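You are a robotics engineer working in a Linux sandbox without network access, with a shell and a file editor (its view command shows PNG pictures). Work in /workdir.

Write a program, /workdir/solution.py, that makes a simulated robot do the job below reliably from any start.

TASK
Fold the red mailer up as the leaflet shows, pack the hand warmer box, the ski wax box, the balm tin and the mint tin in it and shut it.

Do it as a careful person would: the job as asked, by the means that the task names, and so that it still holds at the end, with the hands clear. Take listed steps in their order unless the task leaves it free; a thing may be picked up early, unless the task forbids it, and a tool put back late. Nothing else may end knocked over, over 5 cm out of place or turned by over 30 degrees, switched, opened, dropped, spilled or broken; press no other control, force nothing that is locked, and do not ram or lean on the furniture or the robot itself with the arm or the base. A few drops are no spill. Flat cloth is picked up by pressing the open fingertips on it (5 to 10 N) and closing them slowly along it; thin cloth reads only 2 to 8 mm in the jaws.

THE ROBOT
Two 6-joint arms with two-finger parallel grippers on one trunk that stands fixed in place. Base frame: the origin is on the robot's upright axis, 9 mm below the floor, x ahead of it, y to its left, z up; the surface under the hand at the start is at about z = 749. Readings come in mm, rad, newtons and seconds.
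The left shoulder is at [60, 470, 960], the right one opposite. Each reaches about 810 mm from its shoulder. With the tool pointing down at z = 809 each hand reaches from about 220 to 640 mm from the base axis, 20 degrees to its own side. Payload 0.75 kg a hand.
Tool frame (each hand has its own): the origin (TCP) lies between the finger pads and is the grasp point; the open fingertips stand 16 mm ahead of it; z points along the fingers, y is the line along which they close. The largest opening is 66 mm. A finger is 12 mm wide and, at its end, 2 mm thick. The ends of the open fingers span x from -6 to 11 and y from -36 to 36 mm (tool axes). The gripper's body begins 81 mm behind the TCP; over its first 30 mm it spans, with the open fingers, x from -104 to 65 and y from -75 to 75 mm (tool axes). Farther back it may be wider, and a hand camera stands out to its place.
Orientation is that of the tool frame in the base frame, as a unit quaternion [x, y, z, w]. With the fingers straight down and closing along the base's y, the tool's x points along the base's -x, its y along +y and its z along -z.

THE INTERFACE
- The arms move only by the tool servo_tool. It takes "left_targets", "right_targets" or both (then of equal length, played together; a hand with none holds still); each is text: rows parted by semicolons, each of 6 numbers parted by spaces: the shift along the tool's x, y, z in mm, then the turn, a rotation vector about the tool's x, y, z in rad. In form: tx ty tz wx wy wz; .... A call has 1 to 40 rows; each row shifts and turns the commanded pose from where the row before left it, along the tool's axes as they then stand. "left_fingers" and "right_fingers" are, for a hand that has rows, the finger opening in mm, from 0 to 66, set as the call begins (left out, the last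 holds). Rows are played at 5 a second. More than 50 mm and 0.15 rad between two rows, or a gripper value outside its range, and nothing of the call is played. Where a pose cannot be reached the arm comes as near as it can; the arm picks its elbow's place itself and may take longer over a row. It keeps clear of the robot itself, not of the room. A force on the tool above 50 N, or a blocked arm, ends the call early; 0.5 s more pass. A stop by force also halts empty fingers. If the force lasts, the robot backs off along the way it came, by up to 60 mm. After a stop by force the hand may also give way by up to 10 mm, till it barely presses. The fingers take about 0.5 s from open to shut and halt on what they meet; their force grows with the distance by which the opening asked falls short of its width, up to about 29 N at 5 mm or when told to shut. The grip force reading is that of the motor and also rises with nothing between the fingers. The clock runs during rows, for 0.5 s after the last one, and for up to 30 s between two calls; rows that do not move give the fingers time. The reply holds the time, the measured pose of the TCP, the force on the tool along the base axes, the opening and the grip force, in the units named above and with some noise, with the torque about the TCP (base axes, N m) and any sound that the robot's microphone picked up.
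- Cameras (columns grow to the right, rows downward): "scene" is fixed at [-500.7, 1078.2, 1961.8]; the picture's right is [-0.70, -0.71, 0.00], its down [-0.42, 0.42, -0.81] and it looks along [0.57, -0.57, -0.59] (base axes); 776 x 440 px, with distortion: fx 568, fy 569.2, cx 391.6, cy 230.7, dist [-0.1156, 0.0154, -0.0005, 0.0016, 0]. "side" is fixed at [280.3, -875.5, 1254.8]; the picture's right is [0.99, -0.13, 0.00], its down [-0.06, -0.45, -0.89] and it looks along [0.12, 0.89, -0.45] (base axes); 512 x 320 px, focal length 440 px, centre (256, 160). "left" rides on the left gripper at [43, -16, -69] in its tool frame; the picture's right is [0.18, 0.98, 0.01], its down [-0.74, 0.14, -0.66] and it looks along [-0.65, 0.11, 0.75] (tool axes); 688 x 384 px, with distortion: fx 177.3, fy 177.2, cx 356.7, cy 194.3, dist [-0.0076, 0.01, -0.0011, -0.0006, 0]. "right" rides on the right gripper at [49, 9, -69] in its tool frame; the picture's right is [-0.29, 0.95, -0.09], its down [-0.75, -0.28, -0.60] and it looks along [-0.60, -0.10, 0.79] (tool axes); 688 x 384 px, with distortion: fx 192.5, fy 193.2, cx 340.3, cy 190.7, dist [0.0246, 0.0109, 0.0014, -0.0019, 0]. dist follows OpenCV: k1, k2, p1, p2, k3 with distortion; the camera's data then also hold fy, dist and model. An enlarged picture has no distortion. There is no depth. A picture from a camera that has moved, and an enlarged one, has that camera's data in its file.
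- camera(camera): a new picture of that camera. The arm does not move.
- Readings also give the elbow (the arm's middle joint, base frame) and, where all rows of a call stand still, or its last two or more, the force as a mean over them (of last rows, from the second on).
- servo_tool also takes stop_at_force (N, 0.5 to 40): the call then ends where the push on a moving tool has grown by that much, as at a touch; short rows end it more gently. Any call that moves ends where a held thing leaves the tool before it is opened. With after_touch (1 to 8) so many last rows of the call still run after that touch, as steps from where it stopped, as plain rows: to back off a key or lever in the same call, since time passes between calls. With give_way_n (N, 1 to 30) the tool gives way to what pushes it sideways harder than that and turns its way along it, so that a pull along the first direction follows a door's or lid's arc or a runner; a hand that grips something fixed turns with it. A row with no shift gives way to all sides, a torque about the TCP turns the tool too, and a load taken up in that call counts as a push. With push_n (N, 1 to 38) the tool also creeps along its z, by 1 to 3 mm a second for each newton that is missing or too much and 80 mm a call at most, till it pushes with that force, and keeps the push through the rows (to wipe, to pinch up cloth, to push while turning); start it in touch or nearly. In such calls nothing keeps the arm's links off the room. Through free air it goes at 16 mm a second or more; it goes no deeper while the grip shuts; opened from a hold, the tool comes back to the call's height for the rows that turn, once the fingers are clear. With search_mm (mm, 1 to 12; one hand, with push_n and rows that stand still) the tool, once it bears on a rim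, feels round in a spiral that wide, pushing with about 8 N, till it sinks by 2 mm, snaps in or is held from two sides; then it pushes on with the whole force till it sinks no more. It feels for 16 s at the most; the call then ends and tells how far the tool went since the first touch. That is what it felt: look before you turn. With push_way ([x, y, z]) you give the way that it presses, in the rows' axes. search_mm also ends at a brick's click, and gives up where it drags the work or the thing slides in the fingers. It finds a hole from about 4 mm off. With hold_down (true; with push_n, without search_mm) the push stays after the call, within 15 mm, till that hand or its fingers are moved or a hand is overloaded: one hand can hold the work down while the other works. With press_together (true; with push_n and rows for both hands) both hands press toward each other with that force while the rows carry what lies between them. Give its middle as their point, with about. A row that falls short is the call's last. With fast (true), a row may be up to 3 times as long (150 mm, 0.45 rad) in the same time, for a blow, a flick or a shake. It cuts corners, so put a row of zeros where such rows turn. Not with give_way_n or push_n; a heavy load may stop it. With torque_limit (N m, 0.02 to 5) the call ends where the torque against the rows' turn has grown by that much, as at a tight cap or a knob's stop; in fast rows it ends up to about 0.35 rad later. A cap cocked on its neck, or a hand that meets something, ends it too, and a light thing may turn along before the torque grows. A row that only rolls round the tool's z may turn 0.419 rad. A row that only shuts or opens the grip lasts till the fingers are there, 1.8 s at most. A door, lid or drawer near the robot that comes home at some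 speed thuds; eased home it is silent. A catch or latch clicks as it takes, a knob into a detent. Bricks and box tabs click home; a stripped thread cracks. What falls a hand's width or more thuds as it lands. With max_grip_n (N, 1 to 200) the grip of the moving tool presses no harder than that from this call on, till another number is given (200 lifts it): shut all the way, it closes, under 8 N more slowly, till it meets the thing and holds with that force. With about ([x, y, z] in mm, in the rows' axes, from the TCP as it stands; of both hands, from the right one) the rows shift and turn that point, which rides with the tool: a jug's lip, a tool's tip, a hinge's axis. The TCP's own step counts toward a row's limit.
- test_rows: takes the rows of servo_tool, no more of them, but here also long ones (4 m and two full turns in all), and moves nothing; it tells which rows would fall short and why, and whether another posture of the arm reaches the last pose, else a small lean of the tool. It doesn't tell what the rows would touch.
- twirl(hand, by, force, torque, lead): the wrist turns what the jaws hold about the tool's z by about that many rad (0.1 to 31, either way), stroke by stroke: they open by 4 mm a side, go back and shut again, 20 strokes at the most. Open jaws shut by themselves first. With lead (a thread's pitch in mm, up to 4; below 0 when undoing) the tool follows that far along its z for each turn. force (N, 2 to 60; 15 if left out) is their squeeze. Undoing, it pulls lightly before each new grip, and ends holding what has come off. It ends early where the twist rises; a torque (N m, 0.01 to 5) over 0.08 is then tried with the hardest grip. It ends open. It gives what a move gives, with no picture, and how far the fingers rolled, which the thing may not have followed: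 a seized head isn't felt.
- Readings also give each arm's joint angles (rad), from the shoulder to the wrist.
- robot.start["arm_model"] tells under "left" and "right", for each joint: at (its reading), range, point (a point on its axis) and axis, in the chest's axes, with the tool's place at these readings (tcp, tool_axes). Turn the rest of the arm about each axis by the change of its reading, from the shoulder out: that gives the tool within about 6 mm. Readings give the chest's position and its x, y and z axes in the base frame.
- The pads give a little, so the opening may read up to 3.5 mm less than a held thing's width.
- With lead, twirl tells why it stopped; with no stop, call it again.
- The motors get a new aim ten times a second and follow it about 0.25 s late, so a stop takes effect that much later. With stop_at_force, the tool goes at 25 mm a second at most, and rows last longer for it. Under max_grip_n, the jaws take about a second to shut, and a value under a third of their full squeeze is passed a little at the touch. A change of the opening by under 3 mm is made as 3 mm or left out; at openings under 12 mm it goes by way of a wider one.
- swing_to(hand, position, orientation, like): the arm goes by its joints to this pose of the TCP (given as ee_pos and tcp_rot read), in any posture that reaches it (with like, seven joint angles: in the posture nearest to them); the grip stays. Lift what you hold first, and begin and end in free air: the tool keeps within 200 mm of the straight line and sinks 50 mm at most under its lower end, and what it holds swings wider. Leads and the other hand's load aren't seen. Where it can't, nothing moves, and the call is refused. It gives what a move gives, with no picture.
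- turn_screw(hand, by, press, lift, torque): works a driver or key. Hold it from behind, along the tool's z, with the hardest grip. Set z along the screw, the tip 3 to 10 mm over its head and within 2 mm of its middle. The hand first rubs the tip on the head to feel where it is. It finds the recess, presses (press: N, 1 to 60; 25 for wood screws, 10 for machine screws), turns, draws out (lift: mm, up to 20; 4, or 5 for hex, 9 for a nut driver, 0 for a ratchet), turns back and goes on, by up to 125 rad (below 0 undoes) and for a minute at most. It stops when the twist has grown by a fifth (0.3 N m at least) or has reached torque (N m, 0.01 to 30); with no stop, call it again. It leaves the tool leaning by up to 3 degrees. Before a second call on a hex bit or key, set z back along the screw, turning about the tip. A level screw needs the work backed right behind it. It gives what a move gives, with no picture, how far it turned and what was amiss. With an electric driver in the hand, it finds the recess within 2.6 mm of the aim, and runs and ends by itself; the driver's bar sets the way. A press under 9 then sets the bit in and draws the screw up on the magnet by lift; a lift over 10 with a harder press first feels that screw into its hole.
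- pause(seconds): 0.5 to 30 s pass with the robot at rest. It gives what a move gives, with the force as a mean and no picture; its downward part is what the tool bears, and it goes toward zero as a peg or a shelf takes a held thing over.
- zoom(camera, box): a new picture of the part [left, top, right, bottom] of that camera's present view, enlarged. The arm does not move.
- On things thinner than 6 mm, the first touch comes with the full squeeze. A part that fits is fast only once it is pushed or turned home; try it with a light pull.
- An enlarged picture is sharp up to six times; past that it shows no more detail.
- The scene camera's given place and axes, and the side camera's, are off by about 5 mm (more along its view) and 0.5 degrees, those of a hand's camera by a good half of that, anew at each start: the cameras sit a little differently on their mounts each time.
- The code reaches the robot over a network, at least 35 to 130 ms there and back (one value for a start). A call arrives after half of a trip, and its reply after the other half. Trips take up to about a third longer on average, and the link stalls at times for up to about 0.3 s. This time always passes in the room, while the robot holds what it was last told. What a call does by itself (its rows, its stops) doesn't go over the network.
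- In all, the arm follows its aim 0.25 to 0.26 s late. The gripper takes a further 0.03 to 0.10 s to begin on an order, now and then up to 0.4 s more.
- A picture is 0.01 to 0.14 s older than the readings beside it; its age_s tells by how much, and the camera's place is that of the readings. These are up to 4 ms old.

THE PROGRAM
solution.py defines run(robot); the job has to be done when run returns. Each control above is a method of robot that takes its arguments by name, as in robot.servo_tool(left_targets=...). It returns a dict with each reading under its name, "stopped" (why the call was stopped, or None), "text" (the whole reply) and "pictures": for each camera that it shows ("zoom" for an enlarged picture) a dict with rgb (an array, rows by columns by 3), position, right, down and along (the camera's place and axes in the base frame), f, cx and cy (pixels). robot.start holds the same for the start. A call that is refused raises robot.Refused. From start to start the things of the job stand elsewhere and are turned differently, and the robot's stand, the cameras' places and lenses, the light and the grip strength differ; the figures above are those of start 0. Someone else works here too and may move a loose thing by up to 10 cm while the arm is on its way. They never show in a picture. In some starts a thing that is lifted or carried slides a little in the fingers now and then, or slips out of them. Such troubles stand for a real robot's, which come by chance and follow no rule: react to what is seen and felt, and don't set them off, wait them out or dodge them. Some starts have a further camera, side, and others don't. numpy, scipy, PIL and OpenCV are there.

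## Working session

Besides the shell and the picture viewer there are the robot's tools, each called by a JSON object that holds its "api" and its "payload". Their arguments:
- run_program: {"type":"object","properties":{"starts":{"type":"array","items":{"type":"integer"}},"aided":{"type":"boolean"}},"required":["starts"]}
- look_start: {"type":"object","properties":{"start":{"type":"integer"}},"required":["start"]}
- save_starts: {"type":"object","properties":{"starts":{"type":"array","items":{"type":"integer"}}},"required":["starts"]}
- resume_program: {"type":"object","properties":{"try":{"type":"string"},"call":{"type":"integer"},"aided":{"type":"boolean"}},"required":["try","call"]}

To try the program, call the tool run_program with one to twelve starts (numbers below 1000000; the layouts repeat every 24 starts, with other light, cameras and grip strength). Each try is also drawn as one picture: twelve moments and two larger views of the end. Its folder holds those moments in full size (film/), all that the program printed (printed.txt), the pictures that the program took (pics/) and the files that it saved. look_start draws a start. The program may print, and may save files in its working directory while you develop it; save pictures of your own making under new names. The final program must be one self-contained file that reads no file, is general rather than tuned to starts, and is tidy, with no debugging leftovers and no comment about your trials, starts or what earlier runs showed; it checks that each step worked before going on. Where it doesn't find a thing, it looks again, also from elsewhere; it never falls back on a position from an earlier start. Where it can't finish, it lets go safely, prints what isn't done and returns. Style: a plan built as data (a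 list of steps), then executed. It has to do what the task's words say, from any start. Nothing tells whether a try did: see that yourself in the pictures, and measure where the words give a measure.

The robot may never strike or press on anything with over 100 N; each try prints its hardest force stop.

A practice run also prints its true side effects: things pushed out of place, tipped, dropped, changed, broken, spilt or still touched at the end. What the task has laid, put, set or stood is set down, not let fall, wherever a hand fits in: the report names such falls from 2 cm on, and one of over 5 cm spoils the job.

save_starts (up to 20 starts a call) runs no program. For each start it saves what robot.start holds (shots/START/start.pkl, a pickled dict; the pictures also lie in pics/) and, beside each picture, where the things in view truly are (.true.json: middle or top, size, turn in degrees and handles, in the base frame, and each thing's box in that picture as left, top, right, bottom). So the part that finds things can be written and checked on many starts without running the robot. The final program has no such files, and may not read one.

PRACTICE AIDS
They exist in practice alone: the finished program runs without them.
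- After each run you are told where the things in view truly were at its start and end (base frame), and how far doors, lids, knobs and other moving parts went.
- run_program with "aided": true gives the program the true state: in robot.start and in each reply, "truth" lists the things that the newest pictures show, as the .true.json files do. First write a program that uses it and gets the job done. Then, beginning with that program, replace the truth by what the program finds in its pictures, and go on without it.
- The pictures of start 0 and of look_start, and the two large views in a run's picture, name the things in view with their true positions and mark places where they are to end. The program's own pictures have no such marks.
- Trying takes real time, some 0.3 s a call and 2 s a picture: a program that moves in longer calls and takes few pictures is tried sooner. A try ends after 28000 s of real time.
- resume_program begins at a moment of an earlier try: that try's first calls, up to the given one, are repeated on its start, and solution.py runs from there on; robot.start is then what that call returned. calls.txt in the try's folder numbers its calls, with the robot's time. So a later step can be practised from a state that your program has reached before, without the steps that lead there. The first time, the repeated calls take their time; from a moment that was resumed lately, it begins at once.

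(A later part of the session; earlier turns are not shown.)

```bash
cd /workdir && wc -l -c src/*.py && cat src/57_handler.py src/70_plan.py
```

```text
  121  3502 src/10_kin.py
  116  5537 src/20_model.py
   74  3322 src/25_grips.py
  101  4503 src/30_arms.py
  227 11752 src/35_rig.py
  110  6476 src/40_views.py
  281 16034 src/45_sight.py
  212 11688 src/50_survey.py
   68  3339 src/55_mover.py
  201 11199 src/57_handler.py
  183  9239 src/60_folds.py
  163  8062 src/65_packer.py
   51  2331 src/70_plan.py
 1908 96984 total
# ---------------------------------------------------------------- taking hold of the mailer and shifting it

WORK_PLACE, LEEWAY = vec(395, -25, -95), vec(25, 40, 12)      # x, y and turn of the mailer that suit both arms
MIDDLE = vec(0, 60, 0)               # of the flat blank
CRANK = 40                           # degrees by which the hand tips to lift a flat flap
SETTING = 8                          # seconds for which a crease is held, so that it springs back less
LIFTED = 12                          # degrees from which a finger gets under a flap
RAISED = 25                          # degrees from which a hand gets round a wall

# Flaps with a free edge: a point on the crease, the way from there to the edge in degrees, and how far that is.
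Flap = collections.namedtuple("Flap", "root toward length")
FLAPS = {"front ear+": Flap((90, -73), 0, 46.5), "front ear-": Flap((-90, -73), 180, 46.5),
         "back ear+": Flap((90, 73), 0, 46.5), "back ear-": Flap((-90, 73), 180, 46.5),
         "wing+": Flap((82, 169), 0, 48.7), "wing-": Flap((-82, 169), 180, 48.7), "tuck": Flap((0, 208.5), 90, 51.2)}


def from_edge(flap, by):
    return flap.root + turn(EZ, flap.toward)[:2, 0] * (flap.length - by)


class Pinch(Way):
    """A way to take a panel by its faces, with the hand set as for the first key, and to lead it through the rest:
    one leg for each key, and a last one that carries the mailer through the poses of a route."""

    def __init__(self, hand, folds, panel, at, toward, *keys, route=(), rolls=ROLLS):
        wall = [name for name in CREASES if panel.startswith("outer") and name[-1] == panel[-1] and "wing" not in name]
        self.thick, self.route = WALL if wall else CARD, route
        self.folds = {crease: angle for key in keys for crease, angle in key.items()}
        self.stages = [[{**folds, **keys[0]}]]
        for key in keys[1:]:
            self.stages.append(stages(self.stages[-1][-1], key))
        (held,), *self.legs = [[pinch_pose(f, panel, at, toward, self.thick) for f in leg] for leg in self.stages]
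        first = pose(p=tip_of(pinch_pose(folds, panel, at, toward, self.thick)) - tip_of(held)) @ held
        poses = sum(self.legs, [backed(first, 30), first, held])
        scenes = [card(f, panel, *wall) for f in sum(self.stages, [folds, folds])]
        if route:
            self.legs.append([T @ poses[-1] for T in route])
            poses, scenes = poses + self.legs[-1], scenes + [apply(T, scenes[-1]) for T in route]
        super().__init__(hand, poses + [backed(poses[-1], 35)], self.thick + 3, scenes + scenes[-1:], rolls=rolls)


def by_side_wall(side, lean=25):
    """Arguments for a Pinch on a finished side wall."""
    return "outer" + TAG[side], (side * 134, -5), 90 - side * (90 + lean), {}


class Handler(Mover):
    """Takes hold of the card, and shifts the mailer to where the arms have room for the next fold."""

    def pinch(self, way, opening=26, first=True):
        """Take hold of the card. first: the other hand does not hold it."""
        if first:
            self.withdraw(OTHER[way.hand])
        self.begin([way], opening)
        if first:
            self.glance(way.hand)
        self.work({way.hand: way.poses[1:2]}, step=8)
        self.work({way.hand: [way.poses[2]] * 3}, opening=0, max_grip_n=200 if way.thick == CARD else 20)
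        if not 0.3 * way.thick < self.arms[way.hand].width < way.thick + 2:
            raise Trouble("the fingers missed the card")

    def lead_on(self, way, presses=()):
        """presses: for each leg after which the crease is given time to set, the force that holds it down."""
        self.folds.update(way.folds)
        for leg, press in itertools.zip_longest(way.legs, presses):
            self.work({way.hand: leg}, step=12, push=(0, 0, -(press or 0)))
            if press is not None:
                self.wait(SETTING)

    def let_go(self, hand, opening=26, by=35):
        arm = self.arms[hand]
        self.grip(hand, opening)
        self.move({hand: [backed(arm.true_pose(arm.aim), by)]}, step=12)

    def fold(self, way, *presses, first=True):
        self.pinch(way, first=first)
        self.lead_on(way, presses)
        self.let_go(way.hand)

    def cranking(self, flap):
        """Ways to lift a flat flap. A fingertip that bears on a crease sticks in it, so it is set well behind."""
        at = from_edge(FLAPS[flap], self.random.uniform(60, 62))
        around = card(self.folds, *[c for c, T in panel_poses(self.folds).items() if T[2, 2] > 0.98], flap, PANELS[flap][0])
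        stances = [functools.partial(crank_pose, flap, at, lean) for lean in (0, 20, -20)]
        return [Way(hand, [stance(0, 66, 25), stance(0, 66), stance(CRANK, 66), stance(20, 66, 45)], 66, [around] * 4,
                    bears=(*at, 0), note=(flap, stance)) for hand in HANDS for stance in stances]

    def crank(self, way):
        """Lift a flat flap off the table: one fingertip pins the card down, the other draws the flap's edge up."""
        hand, (flap, stance) = way.hand, way.note
        arm, least = self.arms[hand], FLAPS[flap].length + 0.5
        push = self.box[:3, :3] @ np.cross(PANELS[flap][2], EZ) - 25 * EZ
        self.withdraw(OTHER[hand])
        self.begin([way])
        self.glance(hand)
        down = stance(self.random.uniform(-1.7, -1.1), arm.width)
        self.work({hand: [raised(down, 8)]})
        self.work({hand: [down]}, step=3)
        self.work({hand: [down]}, push=push * EZ)
        self.work({hand: [down] * 5}, push=push * EZ, opening=least, max_grip_n=11)
        if arm.width > least + 1.5:
            self.folds[flap] = CRANK / 2
            self.work({hand: [stance(s * CRANK, arm.width - (arm.width - least) * s * s / 2)
                              for s in np.linspace(0.1, 1, 8)]}, push=push)
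            self.work({hand: [stance(CRANK, 66)] * 3}, opening=66)
            self.work({hand: [stance(CRANK, 66, 10), way.poses[-1]]})
        else:
            self.work({hand: [raised(down, 25)]})
        self.look(hand, flap)

    def standing(self, box, shape, things):
        """How well the mailer lies at this pose: clear of other things, and with its floor on the table."""
        gap = things.query(apply(box, shape), distance_upper_bound=30)[0].min()
        return min(1, (gap - 8) / 18, (self.on_table(apply(box, CARD_POINTS["floor"])) + 25) / 30)

    def routes(self, goal, sense):
        """Rows of poses by which the mailer gets to a pose without brushing anything, turning in this sense."""
        shape, things = card(self.folds)[::2], cKDTree(self.things)
        first, last = [np.r_[apply(T, MIDDLE)[:2], heading(T)] for T in (self.box, goal)]
        last[2] = first[2] + sense * ((sense * (last[2] - first[2]) + 30) % 360 - 30)
        need = min(0.3, self.standing(self.box, shape, things) - 0.25)
        for k in range(120):
            via = (first + last) / 2 + self.random.normal(size=3) * (8, 8, 2) * min(k, 12)
            route = [self.placed(*at) @ pose(p=-MIDDLE) for a, b in ((first, via), (via, last))
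                     for at in np.linspace(a, b, 2 + int(np.linalg.norm((a - b) * (1, 1, 3)) / 25))[1:]]
            if all(self.standing(T, shape, things) > need for T in route):
                yield route

    def holds(self, flaps):
        """How the mailer can be held as it is folded now, or by these flaps: arguments for a Pinch."""
        if "inner-" in self.fast:
            return [by_side_wall(side, lean) for side in TAG for lean in (25, 40)]
        front = self.folds["front"]
        by_front = [("front", (x, -91), skew - 90, {"front": max(50, front)}) for x in (30, -30) for skew in (0, 35, -35)]
        by_flap = [(name, from_edge(FLAPS[name], 16), FLAPS[name].toward + skew, {name: max(50, self.folds[name])})
                   for name in flaps for skew in (0, 35, -35)]
        return by_front if front > 55 else by_flap + [(*hold, {"front": 90}) for hold in by_front if front > RAISED]

    def shifting(self, routes, flaps):
        """A way to slide the mailer along one of these routes or, if no arm can go that far, a part of it; or None."""
        for share, route in itertools.product((1, 0.6, 0.3), routes):
            route = [inv(self.box) @ T for T in route[:math.ceil(share * len(route))]]
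            ways = [Pinch(hand, self.folds, *hold, route=[raised(T, 3) for T in route] + route[-1:])
                    for hold in self.holds(flaps) for hand in HANDS]
            way = self.rate(ways, self.box, 0.2 * share)[1]
            if way:
                return way
        return None

    def shift(self, goal):
        """Slide the mailer to a pose by a flap; where none is to be had, lift one."""
        sense = math.copysign(1, heading(inv(self.box) @ goal))
        for _ in range(12):
            routes = list(itertools.islice(self.routes(goal, sense), 10))
            way = self.shifting(routes, [flap for flap in FLAPS if self.folds[flap] > LIFTED])
            if way:
                end = self.box @ way.route[-1]
                self.fold(way)
                self.box = end
                self.look(way.hand, *way.folds)
                if np.allclose(end, goal):
                    return
                continue
            flat = [flap for flap in FLAPS if self.folds[flap] <= LIFTED
                    and self.folds["front" if "front" in flap else "back"] < RAISED]
            cranks = filter(None, (self.rate(self.cranking(flap), self.box, 0.15)[1] for flap in flat))
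            way = next((way for way in cranks if self.shifting(routes, way.note[:1])), None)
            if way:
                self.crank(way)
            else:
                sense = -sense
        raise NoWay("there is no way to shift the mailer")

    def arrange(self, choices):
        """See that the mailer lies where the arms have room for a move. choices gives, for each part of the move,
        the ways to do it; the best way for each part is returned."""
        def merit(at, least):
            box = self.placed(*at)
            worst = min(0.8, self.standing(box, shape, things))
            for ways in parts:
                if worst > least:
                    worst = min(worst, self.rate(ways, box, least)[0])
            return worst

        for enough in (0.45, 0.25, 0.1, 0):
            parts, shape, things, place = choices(), card(self.folds)[::2], cKDTree(self.things), self.unknowns()[PLACE]
            now = merit(place, -2)
            best = now - 0.2
            for k in range(400 * (now < enough)):
                at = (self.random.normal(WORK_PLACE, LEEWAY * (0.3 + k / 80)) if k < 240 and k % 4 < 3
                      else self.random.normal(place, LEEWAY / 3))
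                detour = 0.04 * np.linalg.norm((at - WORK_PLACE) / LEEWAY)
                found = merit(at, best + detour) - detour
                if found > best + 1e-6:
                    best, place = found, at
            if now > 0 and best < now + 0.05:
                return [self.rate(ways, self.box)[1] for ways in parts]
            if merit(place, 0) <= 0:
                break
            self.shift(self.placed(*place))
        raise NoWay("the mailer has no place where the arms have room")
# ---------------------------------------------------------------- the plan

Step = collections.namedtuple("Step", "what move done")
ROUNDS = 7                           # a step's move is repeated till the step is done, at most so often


def make_plan(p):
    def folded(least, *creases):
        return lambda: min(p.folds[crease] for crease in creases) >= least

    def packing(good, side, under=None):
        return Step("pack the " + good.name, lambda: p.pack(good, side, under), lambda: good.seat is not None)

    warmer, wax, balm, mint = p.goods
    return [
        Step("find the mailer and the things to pack", p.survey, lambda: p.unsure is not None),
        Step("clear the middle of the table", p.clear_table, lambda: not p.in_the_way()),
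        Step("fold the front wall up", p.raise_front, lambda: p.folds["front"] >= 90 - 8 * p.flattened),
        Step("fold the back wall up", p.raise_back, folded(54, "back")),
        Step("fold the left ears in", lambda: p.fold_ears(-1), folded(55, *ears(-1))),
        Step("fold the right ears in", lambda: p.fold_ears(1), folded(55, *ears(1))),
        Step("raise the right side wall and roll it in", lambda: p.roll_side(1), lambda: "inner+" in p.fast),
        Step("raise the left side wall and roll it in", lambda: p.roll_side(-1), lambda: "inner-" in p.fast),
        packing(warmer, -1),
        packing(wax, 1),
        packing(balm, -1, warmer),
        packing(mint, 1, wax),
        Step("fold the tuck flap and the lid's wings", p.fold_flaps, folded(40, "tuck", "wing+", "wing-")),
        Step("shut the lid", p.shut, folded(84, "lid")),
    ]


def run(robot):
    packer = Packer(robot)
    plan = make_plan(packer)
    for k, step in enumerate(plan):
        for _ in range(ROUNDS):
            if not step.done() and not packer.lost:
                try:
                    step.move()
                except Trouble as trouble:
                    print("While trying to %s: %s." % (step.what, trouble))
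                    packer.recover()
        if not step.done() or packer.lost:
            print("Not done: " + "; ".join(step.what for step in plan[k:]) + ".")
            break
    else:
        print("The mailer is folded, packed and shut.")
    for hand in HANDS:
        with contextlib.suppress(Trouble):
            packer.withdraw(hand)
```

```bash
cd /workdir && cat src/35_rig.py src/60_folds.py
```

```text
def slide(A, B, s):
    """A pose between two tool poses, with the fingertips on the straight line."""
    R = blend(A, B, s)[:3, :3]
    return pose(R, tip_of(A) * (1 - s) + tip_of(B) * s - R @ TIP)


def steps_between(A, B, step, swivel):
    return max(1, math.ceil(max(np.linalg.norm(tip_of(A) - tip_of(B)) / step,
                                np.linalg.norm(rotvec(A[:3, :3].T @ B[:3, :3])) / swivel)))


def filled(poses, step=25.0, swivel=0.2):
    out = [poses[0]]
    for A, B in zip(poses, poses[1:]):
        n = steps_between(A, B, step, swivel)
        out += [slide(A, B, (k + 1) / n) for k in range(n)]
    return out


ROLLS = (np.eye(4), pose(p=TIP) @ pose(turn(EZ, 180)) @ pose(p=-TIP))


class Way:
    """Tool poses for a hand to pass. scenes: for each pose, the card that it has to keep off; bears: where it
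    presses, so that the table has to be under it; rolls: how the hand may face; note: for whoever made it."""

    def __init__(self, hand, poses, opening, scenes=None, bears=None, rolls=ROLLS, note=None):
        self.hand, self.opening, self.bears, self.rolls, self.note = hand, opening, bears, rolls, note
        self.poses, self.dense = np.array(poses), np.array(filled(poses))
        self.scenes = scenes or [NOTHING] * len(poses)


class Rig:
    """Both arms, and what is known of the things that they have to keep clear of."""

    def __init__(self, robot):
        self.robot = robot
        self.arms = {hand: Arm(hand, robot.start) for hand in HANDS}
        self.table = 742.0           # height of the table top
        self.box = None              # pose of the mailer
        self.folds = dict.fromkeys(CREASES, 0.0)
        self.edge = None             # a frame on the table's near edge, x toward the table
        self.things = np.array([(500 + 0.5 * z, y, 742 + z) for y in range(-700, 701, 25) for z in range(0, 400, 25)])
        self.rolls = dict.fromkeys(HANDS, ROLLS[0])
        self.heard = ""
        self.random = np.random.default_rng(0)

    def take(self, reply):
        for arm in self.arms.values():
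            arm.read(reply)
        self.heard += reply["text"]

    def wait(self, seconds=0.5):
        self.take(self.robot.pause(seconds=seconds))

    def card_points(self):
        return apply(self.box, card(self.folds))

    def on_table(self, points):
        return np.min(apply(inv(self.edge), points)[..., 0])

    def arm_line(self, hand, q):
        frames = links(hand, q + self.arms[hand].zero)
        return np.vstack([np.linspace(frames[2][:3, 3], frames[4][:3, 3], 8),
                          apply(frames[-1], [(0, 0, -165), (0, 0, -130)])])

    def clearance(self, hand, q, opening, points, other=True, tips=True):
        """The least gap between this arm and the table, the robot's platform, the other arm and some points."""
        T, line = self.arms[hand].true_pose(q), self.arm_line(hand, q)
        corners = apply(T, np.vstack(hand_hulls(opening)[0 if tips else 2:]))
        gaps = [corners[:, 2].min() - self.table, 4 * self.arms[hand].off_platform(q) + 8]
        near = points[np.linalg.norm(points - line[-1], axis=1) < 190]
        if len(near):
            gaps += [hand_gap(T, opening, near).min() - CARD / 2, cdist(line[:8], points[::5]).min() - 40]
        if other:
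            arm = self.arms[OTHER[hand]]
            U, theirs = arm.true_pose(), self.arm_line(arm.hand, arm.q)
            gaps.append(cdist(line, theirs).min() - 75)
            if gaps[-1] < 220:
                gaps += [hand_gap(T, opening, theirs).min() - 38, hand_gap(U, arm.width, line).min() - 38,
                         hand_gap(T, opening, apply(U, hand_points(arm.width))).min()]
        return min(gaps)

    def swing(self, hand, aim):
        arm = self.arms[hand]
        order = arm.lead(aim)
        T, s = forward(hand, order), -SIDE[hand]
        try:
            reply = self.robot.swing_to(hand=hand, position=T[:3, 3].tolist(),
                                        orientation=Rotation.from_matrix(T[:3, :3]).as_quat().tolist(),
                                        like=np.insert(order * vec(s, 1, 1, s, 1, s), 2, 0).tolist())
        except self.robot.Refused as refusal:
            arm.lead(arm.q.copy())
            raise NoWay("the %s arm cannot swing there: %s" % (hand, refusal))
        arm.command = T
        self.take(reply)
        if reply["stopped"]:
            arm.rest_here()
            raise Trouble("the %s arm was stopped: %s" % (hand, reply["stopped"]))

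    def travel(self, hand, goal, opening=None):
        """Swing through free air to these joint angles, by a detour where the direct way is not clear."""
        arm = self.arms[hand]
        start, width = arm.aim, arm.width
        points = self.things if self.box is None else np.vstack([self.card_points()[::2], self.things])
        ends = [self.clearance(hand, q, width, points) for q in (start, goal)]

        def length(a, b):
            return np.linalg.norm((a - b) * vec(450, 450, 350, 200, 200, 100))

        def is_clear(route):
            for a, b in zip(route, route[1:]):
                low = min(forward(hand, q)[2, 3] for q in (a, b)) - 40
                for q in self.random.permutation(np.linspace(a, b, 2 + int(length(a, b) / 18))):
                    need = min([22] + [gap - 3 + 0.15 * length(q, end) for gap, end in zip(ends, (start, goal))])
                    if forward(hand, q)[2, 3] < low or self.clearance(hand, q, width, points) < need:
                        return False
            return True

        def drawn_in(q, by):
            wrist = links(hand, q)[4][:3, 3] + by
            return np.r_[joints_for(hand, pose(p=wrist + WRIST_TO_TCP * EZ))[0][:3], q[3:]]

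        routes = [[start, goal]]
        for k in range(240):
            by = [(self.random.normal(size=3) * 0.45 + (-0.2, 0.5 * SIDE[hand], 0.8)) * (40 + k) for _ in range(2)]
            between = start + (goal - start) * self.random.uniform(size=6)
            vias = [drawn_in(between, by[0])] if k % 2 else [drawn_in(start, by[0]), drawn_in(goal, by[k % 4 // 2])]
            if all(((q > JOINT_LOW + 0.03) & (q < JOINT_HIGH - 0.03)).all() and q[2] > 0.4 for q in vias):
                routes.append([start, *vias, goal])
        routes.sort(key=lambda route: sum(60 + length(a, b) for a, b in zip(route, route[1:])))
        route = next(filter(is_clear, routes), None)
        if route is None:
            raise NoWay("the %s arm has no clear way" % hand)
        for q in route[1:]:
            self.swing(hand, q)
        if opening is not None and abs(opening - arm.width) > 1.5:
            self.grip(hand, opening)

    def withdraw(self, hand):
        """Take a hand up and over to its own side."""
        T = tool_at((320, SIDE[hand] * 420, self.table + 230), EZ, EY)
        if np.linalg.norm(tip_of(T) - tip_of(self.arms[hand].true_pose())) > 40:
            self.travel(hand, self.arms[hand].readings_for(T, vec(0, 0, 1.5, 0, 1.5, 0))[0])

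    def play(self, aims, push=(0, 0, 0), loose=False, **options):
        """Servo along joint angles, for one hand or both. loose: it is no fault if the card leaves the fingers."""
        k, n = 0, len(next(iter(aims.values())))
        while k < n:
            rows = {hand + "_targets": self.arms[hand].rows(path[k:k + 39] + path[k:k + 39][-1:], push)
                    for hand, path in aims.items()}
            reply = self.robot.servo_tool(**rows, **options)
            self.take(reply)
            stop = reply["stopped"] or ("out of reach" if "out of reach" in reply["text"] else "")
            if not stop:
                k += 39
                continue
            others = {hand: [self.arms[hand].aim] * n for hand in HANDS}
            for hand in HANDS:
                self.arms[hand].rest_here()
            row = re.search(r"row (\d+)", stop)
            if not (loose and "left the tool" in stop):
                raise Trouble("a move was cut short: " + stop)
            k = min(k + (max(0, int(row.group(1)) - 2) if row else 38), n - 1)
            for hand, path in {**others, **aims}.items():
                self.swing(hand, path[k])

    def move(self, poses, step=20.0, swivel=0.13, opening=None, **options):
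        """Lead the fingertips through poses (hand -> list; lists of one length), step mm at most in each row."""
        ways = {hand: [self.arms[hand].true_pose(self.arms[hand].aim)] + list(way) for hand, way in poses.items()}
        aims = {hand: [self.arms[hand].aim] for hand in ways}
        for k in range(1, len(next(iter(ways.values())))):
            n = max(steps_between(way[k - 1], way[k], step, swivel) for way in ways.values())
            for hand, way in ways.items():
                path, room = self.arms[hand].follow([slide(way[k - 1], way[k], (i + 1) / n) for i in range(n)],
                                                    aims[hand][-1])
                if room < 0:
                    raise Trouble("the %s arm cannot follow the move" % hand)
                aims[hand] += path
        if opening is not None:
            options.update({hand + "_fingers": float(np.clip(opening, 0, 66)) for hand in ways})
        self.play({hand: path[1:] for hand, path in aims.items()}, **options)

    def grip(self, hand, opening, force=200, push=(0, 0, 0)):
        self.play({hand: [self.arms[hand].aim]}, push, max_grip_n=force, **{hand + "_fingers": opening})

    def rate(self, ways, frame, least=0.0, other=False):
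        """The way that suits its arm best in this frame: its merit (up to 1), the way, its roll, the first joints."""
        best = (least, None, None, None)
        for way in ways:
            arm = self.arms[way.hand]
            limit = 1 if way.bears is None else min(1, (self.on_table(apply(frame, way.bears)) - 8) / 15)
            for roll in way.rolls:
                for room, q in arm.postures(frame @ way.dense @ roll, 18 * best[0]):
                    merit = min(room / 18, limit) - 0.01 * np.abs(q - arm.aim).sum()
                    path = arm.follow(frame @ way.poses @ roll, q)[0] if merit > best[0] else []
                    for at, scene in zip(path, way.scenes):
                        if merit > best[0]:
                            points = np.vstack([apply(frame, scene), self.things])
                            merit = min(merit, (self.clearance(way.hand, at, way.opening, points, other, False) + 5) / 10)
                    if merit > best[0]:
                        best = (merit, way, roll, q)
        return best

    def begin(self, ways, opening=None, frame=None):
        """Take a hand to the start of the best of these ways, which lie in the mailer's frame if in no other."""
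        _, way, roll, q = self.rate(ways, self.box if frame is None else frame, other=True)
        if way is None:
            raise NoWay("no posture of the arm has room for this")
        self.rolls[way.hand] = roll
        self.travel(way.hand, q, way.opening if opening is None else opening)
        return way

    def work(self, poses, **options):
        """Move through poses given in the mailer's frame, with each hand facing as it began."""
        self.move({hand: [self.box @ T @ self.rolls[hand] for T in way] for hand, way in poses.items()}, **options)

    def bear_down(self, hand, T, press, most, **options):
        """Move down to a pose against a spring, pressing as hard as it takes up to a limit; that force is returned."""
        arm = self.arms[hand]
        for _ in range(3):
            self.work({hand: [T]}, push=(0, 0, -press), **options)
            lag = (tip_of(arm.true_pose()) - tip_of(arm.true_pose(arm.aim)))[2]
            if lag < 2 or press == most:
                break
            press = min(press + 0.4 * lag, most)
        return press
# ---------------------------------------------------------------- folding the walls

class Folder(Handler):
    """The moves that make a tray of the blank. The mailer is so light that it always has to be held."""

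    def __init__(self, robot):
        super().__init__(robot)
        self.flattened = 0           # how often the front wall has been folded as far as it goes

    def lead_by_ear(self, wall, sides, angles):
        """Fold the front or back wall up by an ear. angles: of the ear and the wall; the crease sets at the third."""
        s = 1 if wall == "back" else -1
        way, = self.arrange(lambda: [[
            Pinch(hand, self.folds, ear, (side * 118, s * 87), 90 - side * (90 - s * 45), *[{ear: a, wall: b} for a, b in angles])
            for side in sides for ear in [wall + " ear" + TAG[side]] for hand in HANDS]])
        self.fold(way, None, 0)
        self.look(way.hand, *way.folds)

    def lift_wall(self, wall):
        """No finger gets under a flat wall, so first an ear is lifted, and then the wall by it."""
        def lifted():
            return [side for side in TAG if self.folds[wall + " ear" + TAG[side]] > LIFTED]

        def choices():
            return [self.cranking(wall + " ear+") + self.cranking(wall + " ear-")]

        if lifted():
            return self.lead_by_ear(wall, lifted(), ((60, self.folds[wall]), (30, 40), (0, 95), (10, 60)))
        way = self.rate(*choices(), self.box, 0.15)[1] or self.arrange(choices)[0]
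        if not lifted():
            self.crank(way)

    def raise_front(self):
        """Fold the front wall far over the floor, so that it springs back no farther than upright."""
        def choices():
            keys = {"front": max(50, self.folds["front"])}, {"front": 138}, {"front": 144}, {"front": 92}
            return [[Pinch(hand, self.folds, "front", (-30 * SIDE[hand], -88), -90 - skew * SIDE[hand], *keys)
                     for hand in HANDS for skew in (0, 30)]]

        if self.folds["front"] < RAISED:
            return self.lift_wall("front")
        way, = self.arrange(choices)
        self.fold(way, None, 22)
        self.flattened += 1
        self.look(way.hand, "front", "front ear+", "front ear-")

    def raise_back(self):
        if self.folds["back"] < RAISED:
            return self.lift_wall("back")
        self.lead_by_ear("back", TAG, ((10, max(58, self.folds["back"])), (0, 80), (0, 140), (0, 78)))

    def steadying(self, side, route=()):
        """Ways for the hand on one side to hold the front wall upright."""
        return [Pinch(WORKER[side], self.folds, "front", (side * x, -85), -90 + side * skew, {}, {"front": 88}, route=route)
                for x, skew in ((50, 25),)]

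    def fold_ears(self, side):
        """Sweep both ears of a side far in with the shut fingertips, while the other hand holds the front wall."""
        def sweep(wall, y):
            def at(angle, out):
                return outside_point({wall: walls[wall], ear: angle}, ear, (side * (90 + out), y), 2)

            ear = wall + " ear" + TAG[side]
            first = min(self.folds[ear], 20)
            tips = [at(first - 22, 70), at(first - 35, 40)] + [at(angle, 35) for angle in np.linspace(first, 150, 11)]
            return [tool_at(p, (side, 0, 1), EY) for p in tips + [at(110, 35), at(80, 38), (side * 155, 0, 30)]]

        hand, walls = WORKER[side], {"front": 88, "back": self.folds["back"]}
        way = Way(hand, sweep("back", 71.5) + sweep("front", -71.5), 0)
        _, hold = self.arrange(lambda: [[way], self.steadying(-side)])
        self.pinch(hold)
        self.lead_on(hold)
        self.begin([way])
        self.folds.update(dict.fromkeys(ears(side), 82))
        for poses in np.split(way.poses, 2):
            self.work({hand: poses[:-3]}, step=10)
            self.wait(SETTING)
            self.work({hand: poses[-3:]}, step=10)
        self.let_go(hold.hand)
        self.look(hand, *ears(side), "back")

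    def crease_strip(self, side):
        """Slide the fingers along a side strip to its top crease, and fold both that and the strip's foot. The other
        hand tips the mailer, so that a finger gets under the strip."""
        def at_top(outer, slope, out=57.0):
            x, _, z = turn(-EY, outer) @ EX * out + (93.3, 0, 1.4)
            return scoop_pose(side, x, z, slope)

        hand = WORKER[side]
        scoop = [scoop_pose(side, x, z, 45) for x, z in ((232, 34), (226, 15), (198, 15), (175, 40))] + [at_top(35, 45)]
        bend = [at_top(50, 52), at_top(68, 68), at_top(85, 85), at_top(70, 92, 58), at_top(50, 100, 59),
                at_top(30, 108, 60), at_top(10, 112, 60), at_top(30, 105, 60), at_top(45, 98, 60)]
        way = Way(hand, scoop + bend + [backed(bend[-1], 75)], 4)
        way.scenes = [card(self.folds, *strip(side))] * len(way.poses)
        tipped = pose(p=PANELS["back"][1]) @ pose(turn(EX, -11)) @ pose(p=-PANELS["back"][1])
        _, hold = self.arrange(lambda: [[way], self.steadying(-side, [tipped])])
        self.pinch(hold)
        self.lead_on(hold)
        self.begin([way], 22)
        self.work({hand: scoop[1:3]}, step=8)
        self.work({hold.hand: hold.legs[0][-1:]}, step=8)
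        self.work({hand: scoop[3:]}, step=8)
        self.grip(hand, 0)
        if not 0.8 < self.arms[hand].width < 4.5:
            raise Trouble("the fingers missed the side strip")
        self.folds.update(zip(strip(side), (30, 57, 2)))
        self.work({hand: bend[:-2]})
        self.wait(SETTING)
        self.work({hand: bend[-2:]})
        self.let_go(hand, 24, 75)
        self.let_go(hold.hand)
        self.look(hand, *strip(side)[:2])

    def roll_strip(self, side):
        """Raise a side strip and roll it in over the ears till its tab clicks home. The ears are low enough only
        while the front and back walls stand upright, so the other hand holds up the back wall."""
        hand, outer, ear = WORKER[side], self.folds["outer" + TAG[side]], "back ear" + TAG[-side]
        rise = [straddle(side, *angles) for angles in np.linspace((min(outer, 70) - 12, 57, 2), (84, 69, 2), 6)]
        roll = [straddle(side, 88, 78, 5)] + [straddle(side, 90, 90, angle) for angle in np.linspace(10, 64, 4)]
        way = Way(hand, [backed(rise[0][0], 15)] + [T for T, _ in rise + roll] + [wall_grip(side, 17, lean=-10)], 30)
        way.scenes = [card({**self.folds, "back": 90}, *strip(side), *ears(side), "floor", "front")] * len(way.poses)
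        if ear in self.fast:
            _, hold = self.arrange(lambda: [[way], [Pinch(OTHER[hand], self.folds, *by_side_wall(-side))]])
            self.pinch(hold)
            self.work({hold.hand: hold.poses[2:3]}, push=(0, 0, -3))
        else:
            _, hold = self.arrange(lambda: [[way], [Pinch(OTHER[hand], self.folds, ear, (-side * 117, 87), 90 + side * 34,
                                                          {}, {ear: 80, "back": max(72, self.folds["back"])}, {"back": 90})]])
            self.pinch(hold)
            self.work({hold.hand: hold.legs[0]})
        self.begin([way], rise[-1][1])
        self.work({hand: [T for T, _ in rise]}, step=10, loose=True)
        if ear not in self.fast:
            self.work({hold.hand: hold.legs[1]})
        self.heard = ""
        self.folds.update(zip(strip(side), (52, 57, 62)))
        for T, opening in roll:
            self.work({hand: [T]}, opening=opening, step=8, loose=True, max_grip_n=10)
        self.seat_tab(side)
        self.let_go(hold.hand, 28)
        self.look(hand, *strip(side)[::2], *ears(-side), "front", "back")

    def seat_tab(self, side):
        """Squeeze a rolled wall at its foot, rock it and let it go, till its tab is heard to click; then press it home."""
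        def work(T, **options):
            self.work({WORKER[side]: [T] * 3}, step=4, loose=True, **options)

        for lean in (8, 8, 12, 12, 15, 15):
            work(wall_grip(side, 15, 26, lean=-4), opening=26)
            work(wall_grip(side, 15, 14, lean=lean), opening=0, max_grip_n=18)
            work(wall_grip(side, 17, lean=-lean))
            work(wall_grip(side, 15), push=(0, 0, -20))
            work(wall_grip(side, 16))
            work(wall_grip(side, 17), opening=26)
            if "click" in self.heard:
                self.fast |= {*strip(side), *ears(side)}
                self.folds.update(dict.fromkeys([*self.fast, "front", "back"], 90))
                break
        work(backed(wall_grip(side, 17), 70))
        if "click" in self.heard:
            on_top = pose(p=(-side * 1.5, 0, 0)) @ wall_grip(side, 63)
            work(raised(on_top, 12), opening=0)
            work(on_top)
            work(on_top, push=(0, 0, -8))
            self.wait(SETTING)
            work(raised(on_top, 25))

    def roll_side(self, side):
        outer, top, inner = strip(side)
        if self.folds[outer] < 15 and min(self.folds[ear] for ear in ears(side)) < 55:
            self.fold_ears(side)
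        elif self.folds[top] + self.folds[inner] < 32:
            self.crease_strip(side)
        else:
            self.roll_strip(side)


def strip(side):
    return [name + TAG[side] for name in ("outer", "top", "inner")]


def ears(side):
    return [name + TAG[side] for name in ("front ear", "back ear")]
```

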